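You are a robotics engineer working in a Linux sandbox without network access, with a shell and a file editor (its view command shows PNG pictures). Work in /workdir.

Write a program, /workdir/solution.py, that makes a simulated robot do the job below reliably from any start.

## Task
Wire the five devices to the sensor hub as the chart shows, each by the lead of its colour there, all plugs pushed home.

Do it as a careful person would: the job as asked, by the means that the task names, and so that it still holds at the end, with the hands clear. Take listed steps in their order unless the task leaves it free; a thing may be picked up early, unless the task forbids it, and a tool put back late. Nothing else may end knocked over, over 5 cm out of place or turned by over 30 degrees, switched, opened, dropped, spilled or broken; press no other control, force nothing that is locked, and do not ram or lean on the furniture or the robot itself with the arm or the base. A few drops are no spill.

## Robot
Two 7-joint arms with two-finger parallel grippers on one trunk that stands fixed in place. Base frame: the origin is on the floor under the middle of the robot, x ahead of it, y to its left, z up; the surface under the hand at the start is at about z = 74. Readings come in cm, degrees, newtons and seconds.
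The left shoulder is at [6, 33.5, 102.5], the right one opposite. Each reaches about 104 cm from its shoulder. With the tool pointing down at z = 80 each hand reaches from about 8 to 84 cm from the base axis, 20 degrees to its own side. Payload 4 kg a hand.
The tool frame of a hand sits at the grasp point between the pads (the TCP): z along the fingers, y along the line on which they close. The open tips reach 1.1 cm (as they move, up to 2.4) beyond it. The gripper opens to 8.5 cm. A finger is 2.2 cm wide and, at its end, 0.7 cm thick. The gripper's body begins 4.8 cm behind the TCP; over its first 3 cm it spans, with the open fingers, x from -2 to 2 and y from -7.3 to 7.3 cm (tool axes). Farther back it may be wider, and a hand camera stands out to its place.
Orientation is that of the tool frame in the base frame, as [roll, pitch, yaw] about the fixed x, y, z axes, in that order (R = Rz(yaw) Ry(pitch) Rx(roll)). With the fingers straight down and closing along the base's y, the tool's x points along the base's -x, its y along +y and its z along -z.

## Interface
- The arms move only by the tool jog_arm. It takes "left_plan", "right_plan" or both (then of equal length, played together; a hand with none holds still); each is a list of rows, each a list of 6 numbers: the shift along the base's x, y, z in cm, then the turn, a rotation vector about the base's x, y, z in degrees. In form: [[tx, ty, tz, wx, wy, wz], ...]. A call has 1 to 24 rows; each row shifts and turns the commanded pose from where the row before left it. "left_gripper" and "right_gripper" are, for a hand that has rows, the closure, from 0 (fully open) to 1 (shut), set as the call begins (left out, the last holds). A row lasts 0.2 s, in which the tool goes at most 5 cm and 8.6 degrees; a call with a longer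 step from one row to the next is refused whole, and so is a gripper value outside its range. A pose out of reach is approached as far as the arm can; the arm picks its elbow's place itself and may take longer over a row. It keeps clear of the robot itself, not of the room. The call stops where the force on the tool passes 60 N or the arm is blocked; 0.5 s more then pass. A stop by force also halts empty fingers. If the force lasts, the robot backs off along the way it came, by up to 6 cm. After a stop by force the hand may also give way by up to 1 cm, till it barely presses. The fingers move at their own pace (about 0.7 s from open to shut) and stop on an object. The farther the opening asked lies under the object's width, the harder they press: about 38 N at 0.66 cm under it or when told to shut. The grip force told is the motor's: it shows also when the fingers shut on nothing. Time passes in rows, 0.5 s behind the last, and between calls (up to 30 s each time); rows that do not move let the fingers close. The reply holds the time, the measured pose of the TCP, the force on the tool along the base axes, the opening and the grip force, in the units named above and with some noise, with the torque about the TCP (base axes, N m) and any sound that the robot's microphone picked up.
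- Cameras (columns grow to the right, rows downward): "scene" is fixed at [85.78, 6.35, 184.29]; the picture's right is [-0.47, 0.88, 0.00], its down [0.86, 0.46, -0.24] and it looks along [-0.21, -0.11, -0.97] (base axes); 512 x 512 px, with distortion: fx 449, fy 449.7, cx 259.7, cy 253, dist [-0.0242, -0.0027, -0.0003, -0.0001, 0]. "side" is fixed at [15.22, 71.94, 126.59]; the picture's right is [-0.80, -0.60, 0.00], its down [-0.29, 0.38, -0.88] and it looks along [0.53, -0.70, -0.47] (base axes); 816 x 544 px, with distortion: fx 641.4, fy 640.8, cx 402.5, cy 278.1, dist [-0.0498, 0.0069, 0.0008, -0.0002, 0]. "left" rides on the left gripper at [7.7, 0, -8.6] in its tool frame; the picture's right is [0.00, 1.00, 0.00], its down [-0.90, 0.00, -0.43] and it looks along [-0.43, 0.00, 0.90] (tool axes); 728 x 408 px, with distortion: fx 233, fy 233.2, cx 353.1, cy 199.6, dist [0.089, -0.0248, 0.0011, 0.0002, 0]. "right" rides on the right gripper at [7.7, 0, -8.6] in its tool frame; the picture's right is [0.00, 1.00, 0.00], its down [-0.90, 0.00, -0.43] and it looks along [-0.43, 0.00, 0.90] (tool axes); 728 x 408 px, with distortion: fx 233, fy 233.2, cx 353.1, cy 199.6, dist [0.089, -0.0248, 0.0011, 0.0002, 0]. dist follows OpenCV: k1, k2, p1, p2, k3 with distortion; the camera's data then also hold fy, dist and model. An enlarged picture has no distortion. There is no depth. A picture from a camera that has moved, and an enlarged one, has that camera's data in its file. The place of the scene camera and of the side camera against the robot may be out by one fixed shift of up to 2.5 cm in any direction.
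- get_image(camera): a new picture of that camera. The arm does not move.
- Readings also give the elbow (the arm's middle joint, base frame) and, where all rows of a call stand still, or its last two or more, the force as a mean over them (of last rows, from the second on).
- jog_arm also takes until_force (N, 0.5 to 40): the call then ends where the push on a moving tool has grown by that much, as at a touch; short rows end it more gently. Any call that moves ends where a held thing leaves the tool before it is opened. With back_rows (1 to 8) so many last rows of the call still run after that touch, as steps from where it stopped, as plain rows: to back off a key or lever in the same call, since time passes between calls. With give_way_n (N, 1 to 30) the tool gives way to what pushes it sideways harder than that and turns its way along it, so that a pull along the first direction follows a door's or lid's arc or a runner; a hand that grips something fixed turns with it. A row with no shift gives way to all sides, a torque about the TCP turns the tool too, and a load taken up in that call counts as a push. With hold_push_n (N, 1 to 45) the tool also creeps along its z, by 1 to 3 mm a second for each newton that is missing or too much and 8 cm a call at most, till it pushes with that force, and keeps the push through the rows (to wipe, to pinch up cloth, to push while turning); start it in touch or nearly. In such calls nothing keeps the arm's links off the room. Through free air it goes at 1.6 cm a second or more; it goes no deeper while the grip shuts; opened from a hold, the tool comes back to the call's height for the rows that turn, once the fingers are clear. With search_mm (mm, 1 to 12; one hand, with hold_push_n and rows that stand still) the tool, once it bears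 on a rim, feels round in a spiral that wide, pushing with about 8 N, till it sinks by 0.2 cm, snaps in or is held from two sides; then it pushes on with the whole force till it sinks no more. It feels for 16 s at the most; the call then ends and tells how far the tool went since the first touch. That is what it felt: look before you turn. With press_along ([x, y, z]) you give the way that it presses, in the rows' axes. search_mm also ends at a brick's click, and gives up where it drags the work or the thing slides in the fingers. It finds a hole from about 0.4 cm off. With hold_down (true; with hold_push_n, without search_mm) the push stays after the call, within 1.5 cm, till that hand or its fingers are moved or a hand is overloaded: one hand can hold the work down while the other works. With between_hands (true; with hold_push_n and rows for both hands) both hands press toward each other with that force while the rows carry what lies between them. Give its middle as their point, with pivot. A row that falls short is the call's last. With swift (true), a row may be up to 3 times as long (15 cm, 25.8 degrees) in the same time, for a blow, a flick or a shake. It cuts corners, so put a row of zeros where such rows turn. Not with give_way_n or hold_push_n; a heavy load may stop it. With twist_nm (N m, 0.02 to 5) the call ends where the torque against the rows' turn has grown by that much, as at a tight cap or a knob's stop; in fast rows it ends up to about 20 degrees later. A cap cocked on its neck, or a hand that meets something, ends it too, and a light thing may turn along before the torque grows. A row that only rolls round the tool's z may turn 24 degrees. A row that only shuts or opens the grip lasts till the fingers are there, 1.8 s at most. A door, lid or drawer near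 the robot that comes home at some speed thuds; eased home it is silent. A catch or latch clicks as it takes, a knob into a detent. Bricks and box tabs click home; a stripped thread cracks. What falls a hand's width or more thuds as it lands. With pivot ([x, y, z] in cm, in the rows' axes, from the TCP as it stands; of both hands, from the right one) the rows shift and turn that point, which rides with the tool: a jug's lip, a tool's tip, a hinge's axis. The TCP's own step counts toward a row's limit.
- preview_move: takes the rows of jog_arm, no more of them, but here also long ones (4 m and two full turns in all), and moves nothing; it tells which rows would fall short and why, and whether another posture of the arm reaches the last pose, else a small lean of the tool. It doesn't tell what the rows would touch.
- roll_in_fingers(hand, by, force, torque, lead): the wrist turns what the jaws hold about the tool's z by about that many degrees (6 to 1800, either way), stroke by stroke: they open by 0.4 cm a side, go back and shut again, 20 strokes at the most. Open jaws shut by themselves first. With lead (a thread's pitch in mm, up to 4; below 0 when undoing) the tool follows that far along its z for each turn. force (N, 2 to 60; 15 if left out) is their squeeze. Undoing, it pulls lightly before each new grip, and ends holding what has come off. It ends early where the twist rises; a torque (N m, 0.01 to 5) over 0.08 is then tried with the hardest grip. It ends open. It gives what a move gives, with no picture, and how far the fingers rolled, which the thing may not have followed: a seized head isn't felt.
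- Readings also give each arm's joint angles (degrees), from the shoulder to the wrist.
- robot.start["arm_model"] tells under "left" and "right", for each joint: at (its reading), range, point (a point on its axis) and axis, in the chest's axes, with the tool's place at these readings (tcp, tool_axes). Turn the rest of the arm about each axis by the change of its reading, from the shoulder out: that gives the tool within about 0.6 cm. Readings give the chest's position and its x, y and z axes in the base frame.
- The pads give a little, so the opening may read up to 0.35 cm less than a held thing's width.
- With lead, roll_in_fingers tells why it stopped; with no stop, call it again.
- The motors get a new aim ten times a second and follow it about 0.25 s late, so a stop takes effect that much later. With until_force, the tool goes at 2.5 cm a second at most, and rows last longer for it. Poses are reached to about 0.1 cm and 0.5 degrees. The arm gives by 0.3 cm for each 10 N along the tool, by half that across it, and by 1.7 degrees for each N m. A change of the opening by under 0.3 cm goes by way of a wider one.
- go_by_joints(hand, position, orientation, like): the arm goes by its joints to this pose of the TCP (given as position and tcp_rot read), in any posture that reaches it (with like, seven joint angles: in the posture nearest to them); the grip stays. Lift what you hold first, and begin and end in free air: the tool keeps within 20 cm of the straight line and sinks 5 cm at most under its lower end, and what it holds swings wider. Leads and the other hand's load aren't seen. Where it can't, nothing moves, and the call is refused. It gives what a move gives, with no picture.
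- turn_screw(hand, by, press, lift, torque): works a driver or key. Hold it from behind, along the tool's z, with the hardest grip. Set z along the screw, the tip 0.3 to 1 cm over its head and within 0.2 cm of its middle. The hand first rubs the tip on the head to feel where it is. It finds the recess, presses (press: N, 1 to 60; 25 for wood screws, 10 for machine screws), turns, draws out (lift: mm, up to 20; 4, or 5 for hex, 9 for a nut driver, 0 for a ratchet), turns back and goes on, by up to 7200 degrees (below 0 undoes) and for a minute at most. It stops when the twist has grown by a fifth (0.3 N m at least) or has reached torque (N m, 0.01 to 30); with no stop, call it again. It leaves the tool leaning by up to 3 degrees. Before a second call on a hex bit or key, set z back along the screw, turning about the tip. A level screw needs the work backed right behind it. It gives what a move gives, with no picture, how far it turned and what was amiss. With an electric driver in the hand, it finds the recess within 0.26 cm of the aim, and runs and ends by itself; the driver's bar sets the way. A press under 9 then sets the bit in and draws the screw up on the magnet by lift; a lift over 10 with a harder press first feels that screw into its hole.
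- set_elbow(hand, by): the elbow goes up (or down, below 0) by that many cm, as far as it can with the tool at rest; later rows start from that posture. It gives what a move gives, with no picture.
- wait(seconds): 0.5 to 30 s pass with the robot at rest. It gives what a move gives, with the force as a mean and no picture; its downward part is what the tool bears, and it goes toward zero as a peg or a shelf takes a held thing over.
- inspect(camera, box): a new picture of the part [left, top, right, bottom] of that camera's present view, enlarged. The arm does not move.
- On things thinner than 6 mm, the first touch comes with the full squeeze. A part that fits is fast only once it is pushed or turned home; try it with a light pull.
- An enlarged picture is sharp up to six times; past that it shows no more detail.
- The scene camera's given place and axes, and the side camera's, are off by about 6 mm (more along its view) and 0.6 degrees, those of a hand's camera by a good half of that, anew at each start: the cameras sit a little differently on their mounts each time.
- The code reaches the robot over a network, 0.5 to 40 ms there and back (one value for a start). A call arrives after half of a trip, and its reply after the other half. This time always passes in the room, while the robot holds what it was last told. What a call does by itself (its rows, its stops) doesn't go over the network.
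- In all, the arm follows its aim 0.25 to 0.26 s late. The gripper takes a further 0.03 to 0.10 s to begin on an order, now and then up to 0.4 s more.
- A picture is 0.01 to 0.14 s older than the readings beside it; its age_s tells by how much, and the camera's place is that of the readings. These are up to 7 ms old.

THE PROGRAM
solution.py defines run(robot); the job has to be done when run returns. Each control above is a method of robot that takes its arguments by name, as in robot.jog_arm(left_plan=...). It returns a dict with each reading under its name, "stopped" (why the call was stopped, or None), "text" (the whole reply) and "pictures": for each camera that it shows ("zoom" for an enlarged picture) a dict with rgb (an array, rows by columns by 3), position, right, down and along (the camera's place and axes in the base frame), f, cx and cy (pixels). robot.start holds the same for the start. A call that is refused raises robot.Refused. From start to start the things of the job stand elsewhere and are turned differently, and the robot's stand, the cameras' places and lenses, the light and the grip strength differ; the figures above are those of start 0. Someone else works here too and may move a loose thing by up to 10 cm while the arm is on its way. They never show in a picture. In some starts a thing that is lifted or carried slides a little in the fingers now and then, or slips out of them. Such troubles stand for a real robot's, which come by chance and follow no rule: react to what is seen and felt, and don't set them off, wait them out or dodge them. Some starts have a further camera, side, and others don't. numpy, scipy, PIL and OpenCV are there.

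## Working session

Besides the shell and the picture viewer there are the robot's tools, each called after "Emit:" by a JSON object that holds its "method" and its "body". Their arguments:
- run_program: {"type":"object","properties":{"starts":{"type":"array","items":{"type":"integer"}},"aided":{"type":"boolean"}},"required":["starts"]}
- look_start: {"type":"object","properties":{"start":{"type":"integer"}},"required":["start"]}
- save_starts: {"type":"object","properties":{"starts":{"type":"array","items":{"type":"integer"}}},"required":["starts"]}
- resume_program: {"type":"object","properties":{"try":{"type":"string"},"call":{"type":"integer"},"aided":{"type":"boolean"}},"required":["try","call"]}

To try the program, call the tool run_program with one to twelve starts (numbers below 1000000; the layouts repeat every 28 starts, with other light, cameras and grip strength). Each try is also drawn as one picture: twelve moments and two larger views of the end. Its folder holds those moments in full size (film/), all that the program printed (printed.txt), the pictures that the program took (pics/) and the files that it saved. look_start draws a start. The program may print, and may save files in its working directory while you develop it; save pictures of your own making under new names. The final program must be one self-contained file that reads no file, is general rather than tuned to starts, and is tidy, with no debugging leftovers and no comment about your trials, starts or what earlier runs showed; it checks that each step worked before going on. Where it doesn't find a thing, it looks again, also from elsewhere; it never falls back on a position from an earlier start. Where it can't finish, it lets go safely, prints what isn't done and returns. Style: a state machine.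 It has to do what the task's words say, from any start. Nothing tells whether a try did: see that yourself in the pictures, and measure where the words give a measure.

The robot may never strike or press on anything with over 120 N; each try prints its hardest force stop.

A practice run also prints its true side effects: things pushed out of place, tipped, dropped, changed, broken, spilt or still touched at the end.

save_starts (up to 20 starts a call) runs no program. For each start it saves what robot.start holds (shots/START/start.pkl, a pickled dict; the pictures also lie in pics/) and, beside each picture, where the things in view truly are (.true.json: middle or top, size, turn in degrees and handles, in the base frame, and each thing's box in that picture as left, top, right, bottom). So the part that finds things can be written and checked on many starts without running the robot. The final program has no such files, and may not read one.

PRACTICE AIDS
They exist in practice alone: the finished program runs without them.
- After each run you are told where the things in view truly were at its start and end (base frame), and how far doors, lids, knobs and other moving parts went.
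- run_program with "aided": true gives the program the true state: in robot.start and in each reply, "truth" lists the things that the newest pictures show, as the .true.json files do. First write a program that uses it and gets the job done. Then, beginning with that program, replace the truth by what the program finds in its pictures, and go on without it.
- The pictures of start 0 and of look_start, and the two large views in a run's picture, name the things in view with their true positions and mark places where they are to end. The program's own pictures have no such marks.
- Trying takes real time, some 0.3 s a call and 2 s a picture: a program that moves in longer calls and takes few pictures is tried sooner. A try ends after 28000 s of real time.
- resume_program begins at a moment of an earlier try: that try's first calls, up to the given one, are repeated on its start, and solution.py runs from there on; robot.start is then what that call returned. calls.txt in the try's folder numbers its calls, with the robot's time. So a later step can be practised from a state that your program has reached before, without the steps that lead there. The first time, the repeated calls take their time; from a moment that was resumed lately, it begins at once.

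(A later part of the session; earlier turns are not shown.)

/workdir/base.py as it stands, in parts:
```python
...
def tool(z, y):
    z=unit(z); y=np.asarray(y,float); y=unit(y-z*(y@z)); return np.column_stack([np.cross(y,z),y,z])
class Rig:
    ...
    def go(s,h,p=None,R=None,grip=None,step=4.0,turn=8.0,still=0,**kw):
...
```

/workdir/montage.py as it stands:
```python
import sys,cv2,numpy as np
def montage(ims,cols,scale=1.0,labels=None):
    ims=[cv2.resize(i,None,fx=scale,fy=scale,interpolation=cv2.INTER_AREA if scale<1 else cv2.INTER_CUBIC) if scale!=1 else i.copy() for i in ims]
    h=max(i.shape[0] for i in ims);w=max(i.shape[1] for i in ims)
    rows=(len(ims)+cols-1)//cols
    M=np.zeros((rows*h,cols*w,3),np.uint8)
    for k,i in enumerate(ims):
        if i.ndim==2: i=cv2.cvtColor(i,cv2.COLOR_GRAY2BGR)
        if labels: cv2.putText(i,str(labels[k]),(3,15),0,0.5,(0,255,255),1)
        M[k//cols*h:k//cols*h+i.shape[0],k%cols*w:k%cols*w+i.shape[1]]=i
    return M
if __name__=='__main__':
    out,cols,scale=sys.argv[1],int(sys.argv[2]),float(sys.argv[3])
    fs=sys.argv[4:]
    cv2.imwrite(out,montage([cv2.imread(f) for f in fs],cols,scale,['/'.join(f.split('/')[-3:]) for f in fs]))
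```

View /workdir/v/a.png

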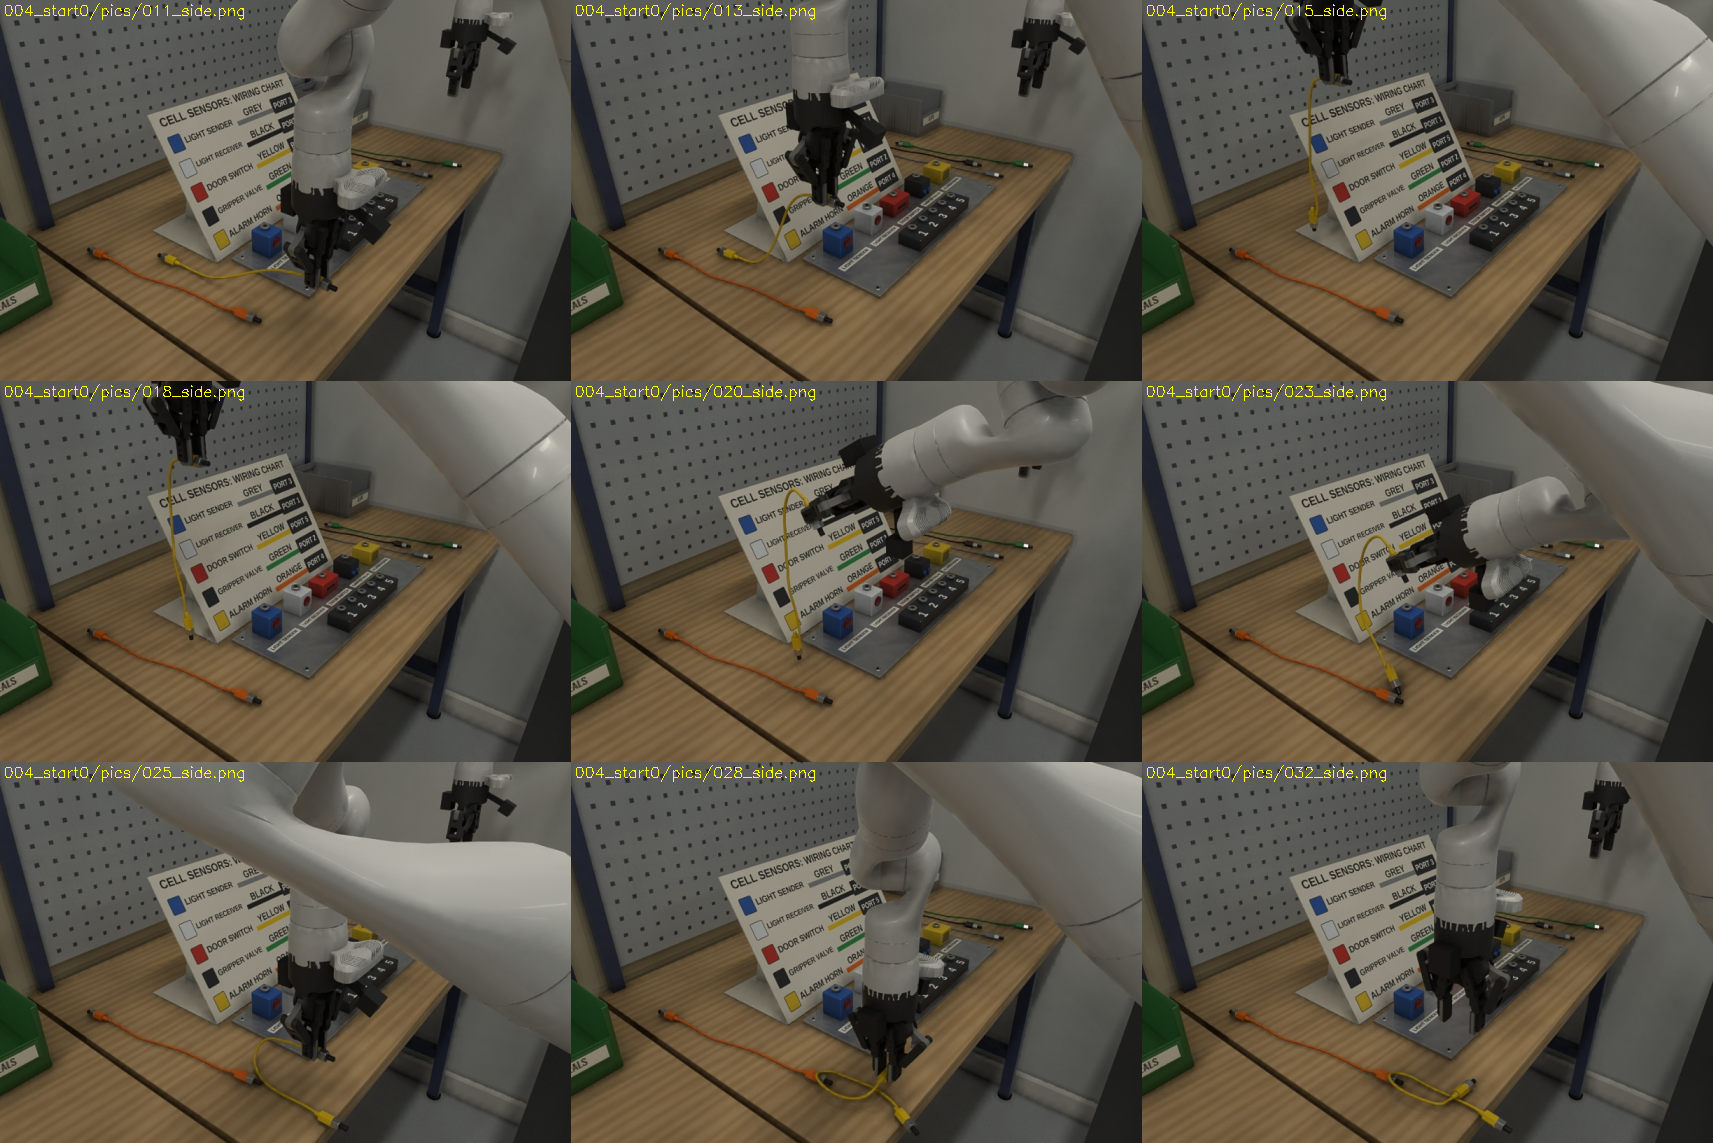

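```bash
cd /workdir; python3 montage.py v/a.png 2 1 $(ls runs/004_start0/pics/*left.png | tail -6)
```

```text
(no output)
```

View /workdir/v/a.png

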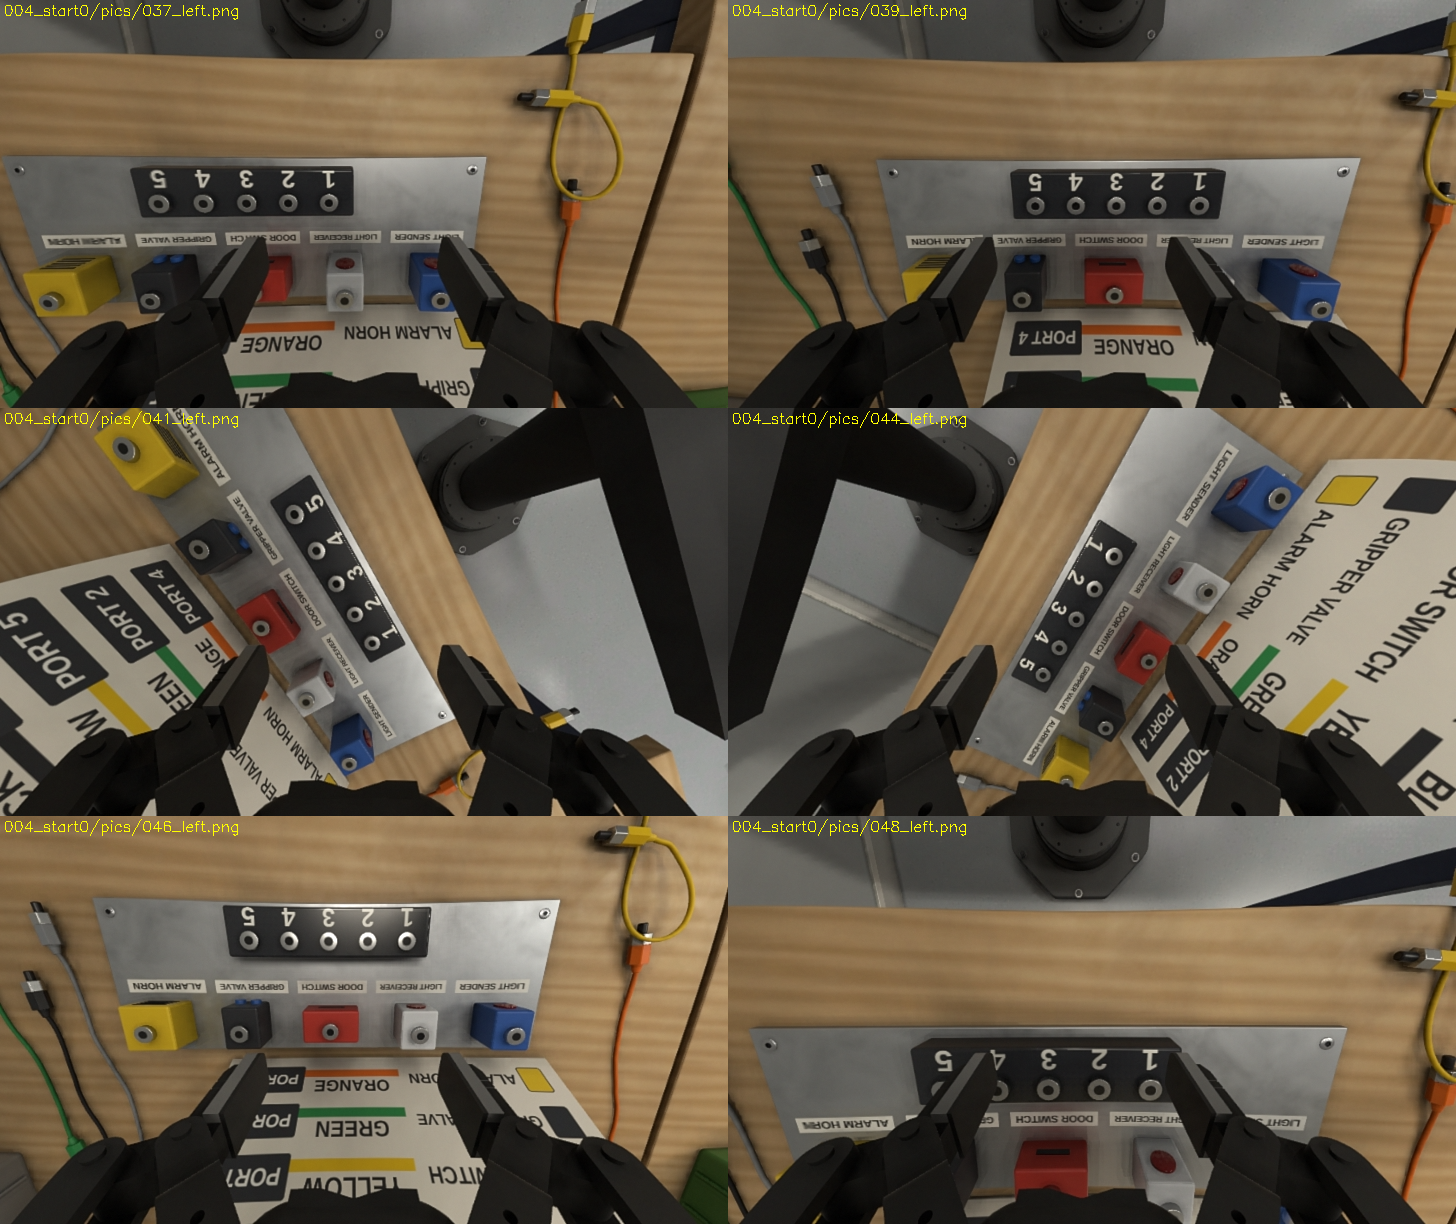

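```bash
cd /workdir; cat > dev.py <<'E'
import json,glob,cv2,pickle,numpy as np
from scipy.spatial.transform import Rotation as Rot
from montage import montage
def loadpic(f):
    d=json.load(open(f[:-4]+'.json'))
    for k in ('position','right','down','along','dist'):
        if k in d: d[k]=np.array(d[k],float)
    d['rgb']=cv2.imread(f)[:,:,::-1].copy()
    return d
def proj(d,P,dp=np.zeros(3),dw=np.zeros(3)):
    R=np.column_stack([d['right'],d['down'],d['along']]); c=d['position']+R@dp; R=R@Rot.from_rotvec(dw).as_matrix()
    q=(np.asarray(P,float)-c)@R; x=q[...,0]/q[...,2]; y=q[...,1]/q[...,2]
    if 'dist' in d:
        k1,k2,p1,p2,k3=d['dist']; r2=x*x+y*y; s=1+k1*r2+k2*r2*r2+k3*r2**3
        x,y=x*s+2*p1*x*y+p2*(r2+2*x*x),y*s+p1*(r2+2*y*y)+2*p2*x*y
    return np.stack([d['f']*x+d['cx'],d.get('fy',d['f'])*y+d['cy']],-1)
def ortho(d,o,ex,ey,w,h,res,**k):
    u,v=np.meshgrid((np.arange(w)-(w-1)/2)*res,(np.arange(h)-(h-1)/2)*res)
    P=np.array(o)+u[...,None]*np.array(ex)+v[...,None]*np.array(ey)
    m=proj(d,P,**k).astype(np.float32)
    return cv2.remap(d['rgb'],m[...,0],m[...,1],cv2.INTER_CUBIC)
E
cat > ba0.py <<'E'
from dev import *
from scipy.optimize import least_squares
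fs=sorted(glob.glob('runs/004_start0/pics/*left.png'))[-6:]
D=[loadpic(f) for f in fs]
obs={0:{0:(328,203),1:(288,203),2:(247,203),3:(203,203),4:(159,203),5:(440,300),6:(344,300),8:(150,301),9:(49,302)},
1:{0:(471,205),1:(429,205),2:(388,205),3:(348,205),4:(307,205),5:(594,310),7:(386,296),8:(294,299)},
2:{0:(372,235),1:(355,206),2:(336,175),3:(316,142),4:(294,106),5:(349,356),6:(306,293),7:(261,220),8:(198,141),9:(122,40)},
3:{0:(386,147),1:(366,181),2:(348,211),3:(331,239),4:(315,266),5:(552,90),6:(480,184),7:(421,254),8:(377,320)},
4:{0:(407,125),1:(367,125),2:(328,125),3:(289,125),4:(248,124),5:(516,220),6:(420,220),7:(330,216),8:(239,219),9:(143,218)},
5:{0:(422,274),1:(371,274),2:(320,274)}}
def fit(obs):
    def res(x):
        P=x[6:].reshape(-1,3); r=[]
        for i,o in obs.items():
            for k,uv in o.items(): r+=list(proj(D[i],P[k],x[:3],x[3:6])-uv)
        return np.r_[r,x[:3]/0.4*0.2,x[3:6]/0.006*0.2]
    x0=np.r_[np.zeros(6),np.array([[55,7.2-3.6*i,77.5] for i in range(5)]+[[63,18-9*i,79] for i in range(5)]).ravel()]
    s=least_squares(res,x0,loss='soft_l1'); print(np.sqrt(np.mean(s.fun**2)),s.x[:3].round(2),np.degrees(s.x[3:6]).round(2)); return s.x
x=fit(obs)
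for it in range(3):
    P=x[6:].reshape(-1,3); tiles=[]
    for i,o in obs.items():
        for k in o:
            t=ortho(D[i],P[k],[1,0,0],[0,1,0],81,81,0.03,dp=x[:3],dw=x[3:6]); g=t.astype(np.float32).mean(2)
            gx=cv2.Sobel(g,cv2.CV_32F,1,0);gy=cv2.Sobel(g,cv2.CV_32F,0,1)
            u,v=np.meshgrid(np.arange(-22,23),np.arange(-22,23)); r=np.hypot(u,v)+1e-6; w=np.exp(-((r*0.03-0.42)/0.05)**2).astype(np.float32)
            m=np.hypot(gx,gy)+20
            sc=cv2.filter2D(gx/np.sqrt(m),-1,(w*u/r).astype(np.float32))+cv2.filter2D(gy/np.sqrt(m),-1,(w*v/r).astype(np.float32))
            sc=cv2.resize(sc[30:51,30:51],(210,210),interpolation=cv2.INTER_CUBIC); a,b=np.unravel_index(sc.argmax(),sc.shape)
            o[k]=proj(D[i],P[k]+np.array([b-104.5,a-104.5,0])*0.003,x[:3],x[3:6]); tiles.append(t[:,:,::-1])
    x=fit(obs)
P=x[6:].reshape(-1,3); print(P.round(2)); print(np.diff(P,axis=0).round(2))
cv2.imwrite('v/a.png',montage(tiles,13,1.3))
np.save('ba0.npy',x)
E
python3 ba0.py
```

```text
0.3019977196675174 [0.02 0.05 0.52] [-0.44  0.04  0.07]
0.08004484254572349 [-0.01  0.34 -0.22] [-0.17  0.12 -0.  ]
0.09200010433941204 [-0.    0.36 -0.2 ] [-0.13  0.12 -0.  ]
0.09262684698576545 [-0.    0.35 -0.19] [-0.15  0.11  0.  ]
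[[ 52.96   5.87  78.91]
 [ 52.97   1.69  78.89]
 [ 52.97  -2.51  78.88]
 [ 52.97  -6.69  78.91]
 [ 52.98 -10.9   78.88]
 [ 62.94  17.43  81.16]
 [ 62.96   7.47  81.12]
 [ 62.97  -2.51  79.7 ]
 [ 62.96 -12.49  80.32]
 [ 62.96 -22.46  80.12]]
[[ 1.000e-02 -4.190e+00 -2.000e-02]
 [ 0.000e+00 -4.190e+00 -1.000e-02]
 [ 0.000e+00 -4.190e+00  2.000e-02]
 [ 1.000e-02 -4.200e+00 -2.000e-02]
 [ 9.950e+00  2.833e+01  2.270e+00]
 [ 2.000e-02 -9.960e+00 -3.000e-02]
 [ 1.000e-02 -9.980e+00 -1.420e+00]
 [-1.000e-02 -9.980e+00  6.100e-01]
 [-0.000e+00 -9.970e+00 -2.000e-01]]
```

View /workdir/v/a.png

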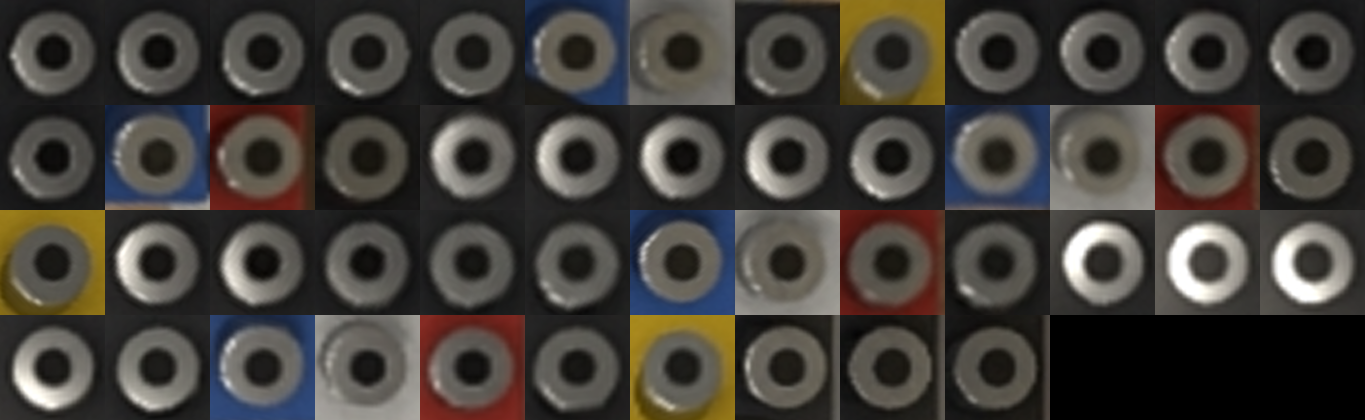

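```bash
cd /workdir; cat > kin.py <<'E'
import numpy as np,pickle
from scipy.spatial.transform import Rotation as Rot
from base import tool,unit
s=pickle.load(open('shots/0/start.pkl','rb'))
def rot(a,t):
    K=np.array([[0,-a[2],a[1]],[a[2],0,-a[0]],[-a[1],a[0],0]]); return np.eye(3)+np.sin(t)*K+(1-np.cos(t))*K@K
class Arm:
    def __init__(a,h):
        m=s['arm_model'][h]; a.at=np.array(m['at']);a.rng=np.array(m['range']);a.pt=np.array(m['point'])+s['chest position'];a.ax=np.array(m['axis']);a.ax/=np.linalg.norm(a.ax,axis=1)[:,None]
        a.tcp=np.array(m['tcp'])+s['chest position'];a.R=np.array(m['tool_axes']).T;a.side=1 if h=='left' else -1
    def fk(a,q):
        R=np.eye(3);t=np.zeros(3);P=[];A=[]
        for i in range(7):
            p=R@a.pt[i]+t;x=R@a.ax[i];P.append(p);A.append(x)
            Q=rot(x,np.radians(q[i]-a.at[i]));R=Q@R;t=Q@(t-p)+p
        return R@a.tcp+t,R@a.R,np.array(P),np.array(A)
    def ik(a,p,R,q,elbow=None):
        q=np.array(q,float)
        for it in range(120):
            p0,R0,P,A=a.fk(q); e=np.r_[p-p0,20*Rot.from_matrix(R@R0.T).as_rotvec()]
            J=np.vstack([np.cross(A,p0-P).T,20*A.T])
            Ji=J.T@np.linalg.inv(J@J.T+1.0*np.eye(6))
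            mid=a.rng.mean(1);half=(a.rng[:,1]-a.rng[:,0])/2; m=half-abs(q-mid)
            g=-np.sign(q-mid)*np.clip(25-m,0,None)/25*0.15*(it<100)
            dq=Ji@e+(np.eye(7)-Ji@J)@g; dq*=min(1,0.25/np.abs(dq).max())
            q=np.clip(q+np.degrees(dq),a.rng[:,0],a.rng[:,1])
        return q,np.linalg.norm(e),P
def aim(az,tilt,flip=False):
    az,t=np.radians([az,tilt]); y=np.array([-np.sin(az),np.cos(az),0])
    return tool([np.sin(t)*np.cos(az),np.sin(t)*np.sin(az),-np.cos(t)],-y if flip else y)
if __name__=='__main__':
    np.set_printoptions(precision=0,suppress=True)
    L=Arm('left')
    def t(name,p,R,q=None):
        q,e,P=L.ik(np.array(p,float),R,L.at if q is None else q); print(name,p,'err %.1f'%e,q,'elbow',P[3],'wrist',P[5])
    for p in ([45,0,83],[60,0,83],[45,-10,83],[70,-15,85],[55,30,85],[70,28,85],[45,22,90]):
        for az in (10,-20,-45): t('ins az%d'%az,p,aim(az,25))
    for p in ([50,0,97],[58,0,97]):
        for az in (0,-30,-60): t('grab az%d'%az,p,aim(az,25))
    for p in ([50,4,125],[58,4,125]):
        for az in (0,-30,-60):
            for tl in (25,50): t('high az%d tilt%d'%(az,tl),p,aim(az,tl))
    for p in ([38,60,76],[38,45,76],[50,45,76],[69,30,76],[62,53,76],[56,7,76]):
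        for az in (-20,0,20): t('pick az%d'%az,p,aim(az,0))
E
python3 kin.py
```

```text
ins az10 [45, 0, 83] err 0.0 [ 46.  37. -11. 106.  53.  38.  73.] elbow [ 24.  15. 136.] wrist [ 32.  -2. 111.]
ins az-20 [45, 0, 83] err 0.0 [ 41.  33.  -8. 116.  62.  18.  96.] elbow [ 24.  18. 138.] wrist [ 33.   4. 111.]
ins az-45 [45, 0, 83] err 0.0 [ 25.  34. -19. 117.  55.   9. 134.] elbow [ 27.  24. 138.] wrist [ 36.   9. 111.]
ins az10 [60, 0, 83] err 0.0 [ 33.  47. -14.  84.  46.  42.  96.] elbow [ 32.  17. 131.] wrist [ 47.  -2. 111.]
ins az-20 [60, 0, 83] err 0.0 [ 21.  45. -22.  92.  49.  28. 126.] elbow [ 34.  23. 132.] wrist [ 48.   4. 111.]
ins az-45 [60, 0, 83] err 0.0 [  0.  54. -49.  91.  61.  34. 150.] elbow [ 40.  34. 128.] wrist [ 51.   9. 111.]
ins az10 [45, -10, 83] err 0.0 [ 51.  45. -15.  89.  48.  49.  76.] elbow [ 25.  10. 132.] wrist [ 32. -12. 111.]
ins az-20 [45, -10, 83] err 0.0 [ 44.  41. -16. 100.  55.  30.  99.] elbow [ 26.  14. 134.] wrist [ 33.  -6. 111.]
ins az-45 [45, -10, 83] err 0.0 [ 32.  40. -24. 104.  54.  21. 128.] elbow [ 29.  19. 135.] wrist [ 36.  -1. 111.]
ins az10 [70, -15, 85] err 0.0 [ 42.  74. -16.  19.  37.  75. 119.] elbow [ 36.   6. 114.] wrist [ 57. -17. 113.]
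ins az-20 [70, -15, 85] err 0.0 [ 31.  66. -30.  43.  43.  56. 142.] elbow [ 39.  14. 120.] wrist [ 58. -11. 113.]
ins az-45 [70, -15, 85] err 0.0 [ 17.  79. -82.  44.  84.  68. 163.] elbow [ 46.  22. 111.] wrist [ 61.  -6. 113.]
ins az10 [55, 30, 85] err 0.0 [  3.  28.  -6. 120.  52.  13. 113.] elbow [ 26.  32. 140.] wrist [ 42.  28. 113.]
ins az-20 [55, 30, 85] err 0.0 [-31.  35. -39. 118.  55.  15. 150.] elbow [ 26.  46. 137.] wrist [ 43.  34. 113.]
ins az-45 [55, 30, 85] err 0.0 [ -51.   86. -105.  111.   88.   78.  163.] elbow [ 32.  66. 106.] wrist [ 46.  39. 113.]
ins az10 [70, 28, 85] err 0.0 [ -3.  44. -18.  89.  42.  31. 129.] elbow [ 35.  35. 133.] wrist [ 57.  26. 113.]
ins az-20 [70, 28, 85] err 0.0 [-31.  59. -63.  88.  68.  45. 151.] elbow [ 36.  52. 124.] wrist [ 58.  32. 113.]
ins az-45 [70, 28, 85] err 1.8 [ -35.   89. -107.   80.   92.   81.  175.] elbow [ 40.  58. 104.] wrist [ 61.  37. 113.]
ins az10 [45, 22, 90] err 0.0 [  9.  16. -22. 128.  54.  27.  95.] elbow [ 17.  32. 143.] wrist [ 32.  20. 118.]
ins az-20 [45, 22, 90] err 0.0 [-18.  16. -38. 131.  38.  14. 148.] elbow [ 17.  37. 143.] wrist [ 33.  26. 118.]
ins az-45 [45, 22, 90] err 0.0 [-51.  49. -87. 126.  69.  42. 150.] elbow [ 25.  58. 131.] wrist [ 36.  31. 118.]
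grab az0 [50, 0, 97] err 0.0 [ 28.  28. -27.  94.  42.  52. 105.] elbow [ 23.  24. 140.] wrist [ 37.  -0. 125.]
grab az-30 [50, 0, 97] err 0.0 [ 11.  27. -39.  99.  37.  40. 141.] elbow [ 24.  30. 140.] wrist [ 39.   7. 125.]
grab az-60 [50, 0, 97] err 0.0 [-13.  63. -98.  97.  74.  72. 152.] elbow [ 42.  43. 122.] wrist [ 43.  11. 125.]
grab az0 [58, 0, 97] err 0.0 [ 25.  35. -26.  82.  41.  54. 115.] elbow [ 28.  24. 137.] wrist [ 45.   0. 125.]
grab az-30 [58, 0, 97] err 0.0 [  9.  35. -39.  87.  37.  44. 150.] elbow [ 30.  30. 137.] wrist [ 47.   7. 125.]
grab az-60 [58, 0, 97] err 0.0 [  -7.   77. -112.   82.   88.   89.  162.] elbow [ 46.  40. 112.] wrist [ 51.  11. 125.]
high az0 tilt25 [50, 4, 125] err 0.0 [ 26.  20. -31.  52.  30.  94. 133.] elbow [ 19.  27. 142.] wrist [ 37.   4. 153.]
high az0 tilt50 [50, 4, 125] err 0.0 [ 21.   8. -39.  83.  51.  69. 111.] elbow [ 11.  32. 144.] wrist [ 26.   4. 145.]
high az-30 tilt25 [50, 4, 125] err 0.0 [ -5.  29. -82.  57.  45.  93. 151.] elbow [ 26.  36. 140.] wrist [ 39.  11. 153.]
high az-30 tilt50 [50, 4, 125] err 0.0 [ 36.  -3.   0.  92.   7.  41. 171.] elbow [  4.  35. 144.] wrist [ 29.  16. 145.]
high az-60 tilt25 [50, 4, 125] err 0.0 [  -6.   46. -114.   54.   63.  106.  173.] elbow [ 35.  38. 132.] wrist [ 43.  15. 153.]
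high az-60 tilt50 [50, 4, 125] err 0.0 [ -18.   63. -140.   86.   81.   92.  155.] elbow [ 41.  46. 122.] wrist [ 38.  25. 145.]
high az0 tilt25 [58, 4, 125] err 0.0 [ 30.  30. -19.  35.  27.  97. 143.] elbow [ 24.  23. 139.] wrist [ 45.   4. 153.]
high az0 tilt50 [58, 4, 125] err 0.0 [ 22.  15. -33.  74.  51.  65. 118.] elbow [ 16.  30. 143.] wrist [ 34.   4. 145.]
high az-30 tilt25 [58, 4, 125] err 0.0 [  4.  38. -80.  41.  56.  99. 160.] elbow [ 31.  32. 136.] wrist [ 47.  11. 153.]
high az-30 tilt50 [58, 4, 125] err 0.0 [-28.  22. -83.  81.  44.  50. 150.] elbow [ 19.  41. 142.] wrist [ 37.  16. 145.]
high az-60 tilt25 [58, 4, 125] err 4.1 [   6.   52. -123.   34.   87.  114.  175.] elbow [ 39.  31. 129.] wrist [ 51.  15. 153.]
high az-60 tilt50 [58, 4, 125] err 0.0 [ -13.   66. -140.   73.   88.   94.  168.] elbow [ 43.  43. 120.] wrist [ 46.  25. 145.]
pick az-20 [38, 60, 76] err 0.0 [-82.  89. -95. 110.  87.  94. 172.] elbow [ 10.  75. 104.] wrist [ 38.  60. 107.]
pick az0 [38, 60, 76] err 0.0 [-82.  75. -81. 110.  79.  76. 155.] elbow [ 10.  73. 114.] wrist [ 38.  60. 107.]
pick az20 [38, 60, 76] err 0.0 [-71.  52. -48. 111.  56.  45. 150.] elbow [ 16.  64. 129.] wrist [ 38.  60. 107.]
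pick az-20 [38, 45, 76] err 0.0 [-62.  57. -63. 125.  73.  52. 151.] elbow [ 22.  64. 126.] wrist [ 38.  45. 107.]
pick az0 [38, 45, 76] err 0.0 [-46.  42. -35. 125.  52.  29. 149.] elbow [ 25.  53. 134.] wrist [ 38.  45. 107.]
pick az20 [38, 45, 76] err 0.0 [-35.  37. -19. 126.  33.  22. 148.] elbow [ 26.  48. 136.] wrist [ 38.  45. 107.]
pick az-20 [50, 45, 76] err 0.0 [-55.  77. -81. 103.  79.  78. 155.] elbow [ 28.  67. 113.] wrist [ 50.  45. 107.]
pick az0 [50, 45, 76] err 0.0 [-44.  54. -48. 103.  53.  48. 150.] elbow [ 30.  57. 128.] wrist [ 50.  45. 107.]
pick az20 [50, 45, 76] err 0.0 [-31.  46. -24. 104.  29.  37. 150.] elbow [ 31.  49. 132.] wrist [ 50.  45. 107.]
pick az-20 [69, 30, 76] err 0.0 [-22.  85. -86.  60.  84.  89. 162.] elbow [ 44.  50. 107.] wrist [ 69.  30. 107.]
pick az0 [69, 30, 76] err 0.0 [-16.  70. -50.  61.  50.  69. 151.] elbow [ 43.  45. 118.] wrist [ 69.  30. 107.]
pick az20 [69, 30, 76] err 0.0 [ -8.  63. -25.  61.  25.  61. 143.] elbow [ 43.  39. 122.] wrist [ 69.  30. 107.]
pick az-20 [62, 53, 76] err 0.8 [-48.  89. -94.  71.  90.  94. 175.] elbow [ 33.  65. 104.] wrist [ 62.  53. 107.]
pick az0 [62, 53, 76] err 0.0 [-48.  83. -84.  71.  81.  86. 158.] elbow [ 33.  65. 108.] wrist [ 62.  53. 107.]
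pick az20 [62, 53, 76] err 0.0 [-41.  65. -46.  71.  47.  63. 150.] elbow [ 34.  58. 121.] wrist [ 62.  53. 107.]
pick az-20 [56, 7, 76] err 0.0 [ 10.  57. -33.  80.  34.  53. 148.] elbow [ 41.  27. 126.] wrist [ 56.   7. 107.]
pick az0 [56, 7, 76] err 0.0 [ 12.  56. -28.  80.  30.  52. 131.] elbow [ 40.  26. 126.] wrist [ 56.   7. 107.]
pick az20 [56, 7, 76] err 0.0 [ 14.  55. -24.  80.  26.  51. 114.] elbow [ 39.  25. 127.] wrist [ 56.   7. 107.]
```

```bash
cd /workdir; cat >> base.py <<'E'
def aim(az,tilt,flip=False):
    az,t=np.radians([az,tilt]); y=np.array([-np.sin(az),np.cos(az),0])
    return tool([np.sin(t)*np.cos(az),np.sin(t)*np.sin(az),-np.cos(t)],-y if flip else y)
def pj(d,P):
    R=np.column_stack([d['right'],d['down'],d['along']])
    q=(np.asarray(P,float)-d['position'])@R; x=q[...,0]/q[...,2]; y=q[...,1]/q[...,2]
    if 'dist' in d:
        k1,k2,p1,p2,k3=d['dist']; r2=x*x+y*y; s=1+k1*r2+k2*r2*r2+k3*r2**3
        x,y=x*s+2*p1*x*y+p2*(r2+2*x*x),y*s+p1*(r2+2*y*y)+2*p2*x*y
    return np.stack([d['f']*x+d['cx'],d.get('fy',d['f'])*y+d['cy']],-1)
def plugs(r,col):
    T=r['truth']; T=T['things'] if isinstance(T,dict) else T
    P=sorted([t for t in T if t['name']==col+' plug'],key=lambda t:t['centre'][2])
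    print('   truth',[(t['centre'],t.get('tilt'),t.get('yaw')) for t in P],[t['corners'][1:3] for t in T if t['name']==col+' lead'])
    return P
def zoom(robot,cam,pic,P,half):
    u,v=pj(pic,P); H,W=pic['rgb'].shape[:2]
    return robot.inspect(camera=cam,box=[int(max(0,u-half)),int(max(0,v-half)),int(min(W,u+half)),int(min(H,v+half))])
E
cat base.py > solution.py; cat >> solution.py <<'E'
def run(robot):
    g=Rig(robot)
    def pic(c):
        r=robot.get_image(camera=c); return r
    D=aim(0,0)
    g.go('right',[42,-20,104],aim(35,25),grip=0.3)
    for d in ([0.1,0,0],[0.1,0,0],[0,0.1,0],[0,0,0],[0,0,-0.1],[0,-0.2,0],[-0.05,0,0]):
        r=robot.jog_arm(right_plan=[d+[0,0,0]]); print(d,r['right_position'],r['right_tcp_rot']); g.last=r
    g.go('left',[43.6,29.3,82],D,grip=0.55)
    g.go('left',[43.6,29.3,76.6],D,step=2,still=1)
    g.go('left',grip=1,still=1)
    g.go('left',[55,29.3,100],D)
    g.go('left',[56,27,121],aim(-20,30))
    g.go('left',[48,4,121],aim(-35,35),step=2)
    for i in range(6):
        r=robot.wait(seconds=0.5 if i!=3 else 4); print(r['t']); r=pic('right'); P=plugs(r,'yellow')
    c=np.array(P[0]['centre'])
    pic('side'); pic('left'); pic('scene')
    R=aim(35,25); f=np.array([np.cos(np.radians(35)),np.sin(np.radians(35)),0])
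    grip=c+[0,0,0.9]
    tcp=grip-1.6*R[:,2]
    g.go('right',tcp-6*f,R)
    r=pic('right'); P=plugs(r,'yellow'); zoom(robot,'right',r['pictures']['right'],c,60)
    c=np.array(P[0]['centre']); grip=c+[0,0,0.9]; tcp=grip-1.6*R[:,2]
    g.go('right',tcp,R,step=2,still=1)
    r=pic('right'); P=plugs(r,'yellow')
    g.go('right',grip=1,still=1)
    r=pic('right'); P=plugs(r,'yellow'); zoom(robot,'right',r['pictures']['right'],c-[0,0,1],36)
    r=pic('side'); zoom(robot,'side',r['pictures']['side'],c,60)
E
```

```text
(no output)
```

Emit:
{"method": "run_program", "body": {"starts": [0], "aided": true}}

```text
start 0: the program ran to its end; ended at 34 s after 39 calls; force stops 0; side effects: sw yellow lead a is still touched; sw yellow lead b is still touched; sw yellow lead is still touched; picture: runs/005_start0/film.png
truly, at the start (base frame, cm): grey lead middle [69.1, -31.7, 74.3]; grey plug middle [51.9, -34.2, 74.7], turned -159.0 degrees; grey plug middle [86.3, -29.2, 74.7], turned -156.0 degrees; black lead middle [76.6, -35.8, 74.3]; black plug middle [59.3, -37.5, 74.7], turned -161.0 degrees; black plug middle [93.9, -34.2, 74.7], turned -161.0 degrees; yellow lead middle [60.4, 30.2, 74.3]; yellow plug middle [43.1, 29.3, 74.7], turned -165.0 degrees; yellow plug middle [77.8, 31.1, 74.7], turned -155.0 degrees; green lead middle [64.9, -41.9, 74.3]; green plug middle [47.8, -45.4, 74.7], turned -155.0 degrees; green plug middle [81.9, -38.4, 74.7], turned -155.0 degrees; orange lead middle [71.2, 35.8, 74.3]; orange plug middle [53.9, 33.4, 74.7], turned -160.0 degrees; orange plug middle [88.4, 38.2, 74.7], turned -150.0 degrees; wiring chart middle [77.6, 4.8, 87.3], turned -90.0 degrees
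truly, at the end (base frame, cm): grey lead middle [69.1, -31.7, 74.3]; grey plug middle [51.9, -34.2, 74.7], turned -159.0 degrees; grey plug middle [86.3, -29.2, 74.7], turned -156.0 degrees; black lead middle [76.6, -35.8, 74.3]; black plug middle [59.3, -37.5, 74.7], turned -161.0 degrees; black plug middle [93.9, -34.2, 74.7], turned -161.0 degrees; yellow lead middle [54.1, 0.2, 108.9]; yellow plug middle [48.3, 3.9, 119.1], turned -36.0 degrees; yellow plug middle [55.3, -0.3, 91.7], turned -39.0 degrees; green lead middle [64.9, -41.9, 74.3]; green plug middle [47.8, -45.4, 74.7], turned -155.0 degrees; green plug middle [81.9, -38.4, 74.7], turned -155.0 degrees; orange lead middle [71.2, 35.8, 74.3]; orange plug middle [53.9, 33.4, 74.7], turned -160.0 degrees; orange plug middle [88.4, 38.2, 74.7], turned -150.0 degrees; wiring chart middle [77.6, 4.8, 87.3], turned -90.0 degrees
-179.7, 24.9, -145.1] F [0.4, -0.3, 0.5] op 5.91 0.1 None
[0.1, 0, 0] [42.11, -20.06, 104.0] [-179.8, 24.9, -145.1]
[0.1, 0, 0] [42.21, -20.01, 104.0] [-179.8, 24.9, -145.1]
[0, 0.1, 0] [42.15, -19.92, 103.99] [-179.8, 24.9, -145.2]
[0, 0, 0] [42.16, -19.93, 103.99] [-179.8, 24.9, -145.1]
[0, 0, -0.1] [42.17, -19.91, 103.89] [-179.8, 24.9, -145.1]
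[0, -0.2, 0] [42.12, -20.09, 103.9] [-179.8, 24.9, -145.1]
[-0.05, 0, 0] [42.13, -20.08, 103.91] [-179.8, 24.9, -145.2]
go left t 9.1 real 2.3 [43.44, 29.28, 82.04] [179.9, -0.1, -180.0] F [-0.6, -0.7, 0.0] op 3.81 0.1 None
go left t 10.4 real 1.3 [43.74, 29.42, 76.55] [179.9, -0.1, -180.0] F [0.4, -0.1, -0.6] op 3.8 0.1 None
go left t 11.8 real 2.2 [43.76, 29.39, 76.55] [-179.8, 0.1, 179.9] F [-0.1, 0.5, -0.4] op 1.71 38.0 None
go left t 13.7 real 6.7 [55.04, 29.33, 99.93] [179.9, -0.1, 180.0] F [0.1, -0.3, -0.8] op 1.71 37.4 None
go left t 15.8 real 6.2 [56.2, 26.88, 121.18] [179.9, 30.1, 160.1] F [-0.8, 0.7, -0.5] op 1.71 37.9 None
go left t 18.9 real 7.1 [47.94, 4.18, 120.93] [-179.6, 35.0, 145.4] F [1.1, 0.5, 0.1] op 1.71 37.5 None
19.9
   truth [([58.9, -1.2, 92.6], 7, -36.0), ([48.3, 3.9, 119.1], 56, -36.0)] [[[50.0, 2.7, 120.6], [50.0, 2.7, 120.6]]]
21.0
   truth [([56.3, -2.1, 92.1], 2, -41.0), ([48.3, 3.9, 119.1], 56, -36.0)] [[[50.0, 2.7, 120.6], [50.0, 2.7, 120.6]]]
22.1
   truth [([53.1, -1.8, 91.8], 4, -44.0), ([48.3, 3.9, 119.1], 56, -36.0)] [[[50.0, 2.7, 120.6], [50.0, 2.7, 120.6]]]
26.7
   truth [([55.0, 0.7, 91.8], 4, -38.0), ([48.3, 3.9, 119.1], 56, -36.0)] [[[50.0, 2.7, 120.6], [50.0, 2.7, 120.6]]]
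27.8
   truth [([56.7, -0.6, 92.0], 3, -38.0), ([48.3, 3.9, 119.1], 56, -36.0)] [[[50.0, 2.7, 120.6], [50.0, 2.7, 120.6]]]
28.9
   truth [([56.1, -2.0, 92.0], 2, -40.0), ([48.3, 3.9, 119.1], 56, -36.0)] [[[50.0, 2.7, 120.6], [50.0, 2.7, 120.6]]]
go right t 30.6 real 3.6 [50.76, -5.74, 94.46] [179.8, 24.8, -144.9] F [0.2, 0.7, 0.0] op 5.91 0.0 None
   truth [([54.8, -0.6, 91.8], 2, -40.0), ([48.3, 3.9, 119.1], 56, -36.0)] [[[50.0, 2.7, 120.5], [50.0, 2.7, 120.5]]]
go right t 32.0 real 1.9 [54.12, -1.02, 94.04] [179.8, 25.0, -144.9] F [0.1, 0.0, 1.7] op 5.91 0.0 None
   truth [([55.3, 0.3, 91.8], 4, -38.0), ([48.3, 3.9, 119.1], 56, -36.0)] [[[50.0, 2.7, 120.5], [50.0, 2.7, 120.5]]]
go right t 33.6 real 3.1 [54.13, -1.1, 94.06] [179.9, 25.4, -144.9] F [-0.3, 0.2, 0.3] op 1.67 38.2 None
   truth [([55.3, -0.3, 91.7], 2, -39.0), ([48.3, 3.9, 119.1], 56, -36.0)] [[[50.0, 2.7, 120.5], [50.0, 2.7, 120.5]]]
```

```bash
cd /workdir; ls runs/005_start0/pics/*.png | xargs -n1 basename | tr '\n' ' '; python3 montage.py v/a.png 3 0.8 $(ls runs/005_start0/pics/*.png | tail -11)
```

```text
000_left.png 000_right.png 000_scene.png 000_side.png 019_right.png 021_right.png 023_right.png 026_right.png 028_right.png 030_right.png 031_side.png 032_left.png 033_scene.png 035_right.png 036_zoom.png 038_right.png 040_right.png 041_zoom.png 042_side.png 043_zoom.png 
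```

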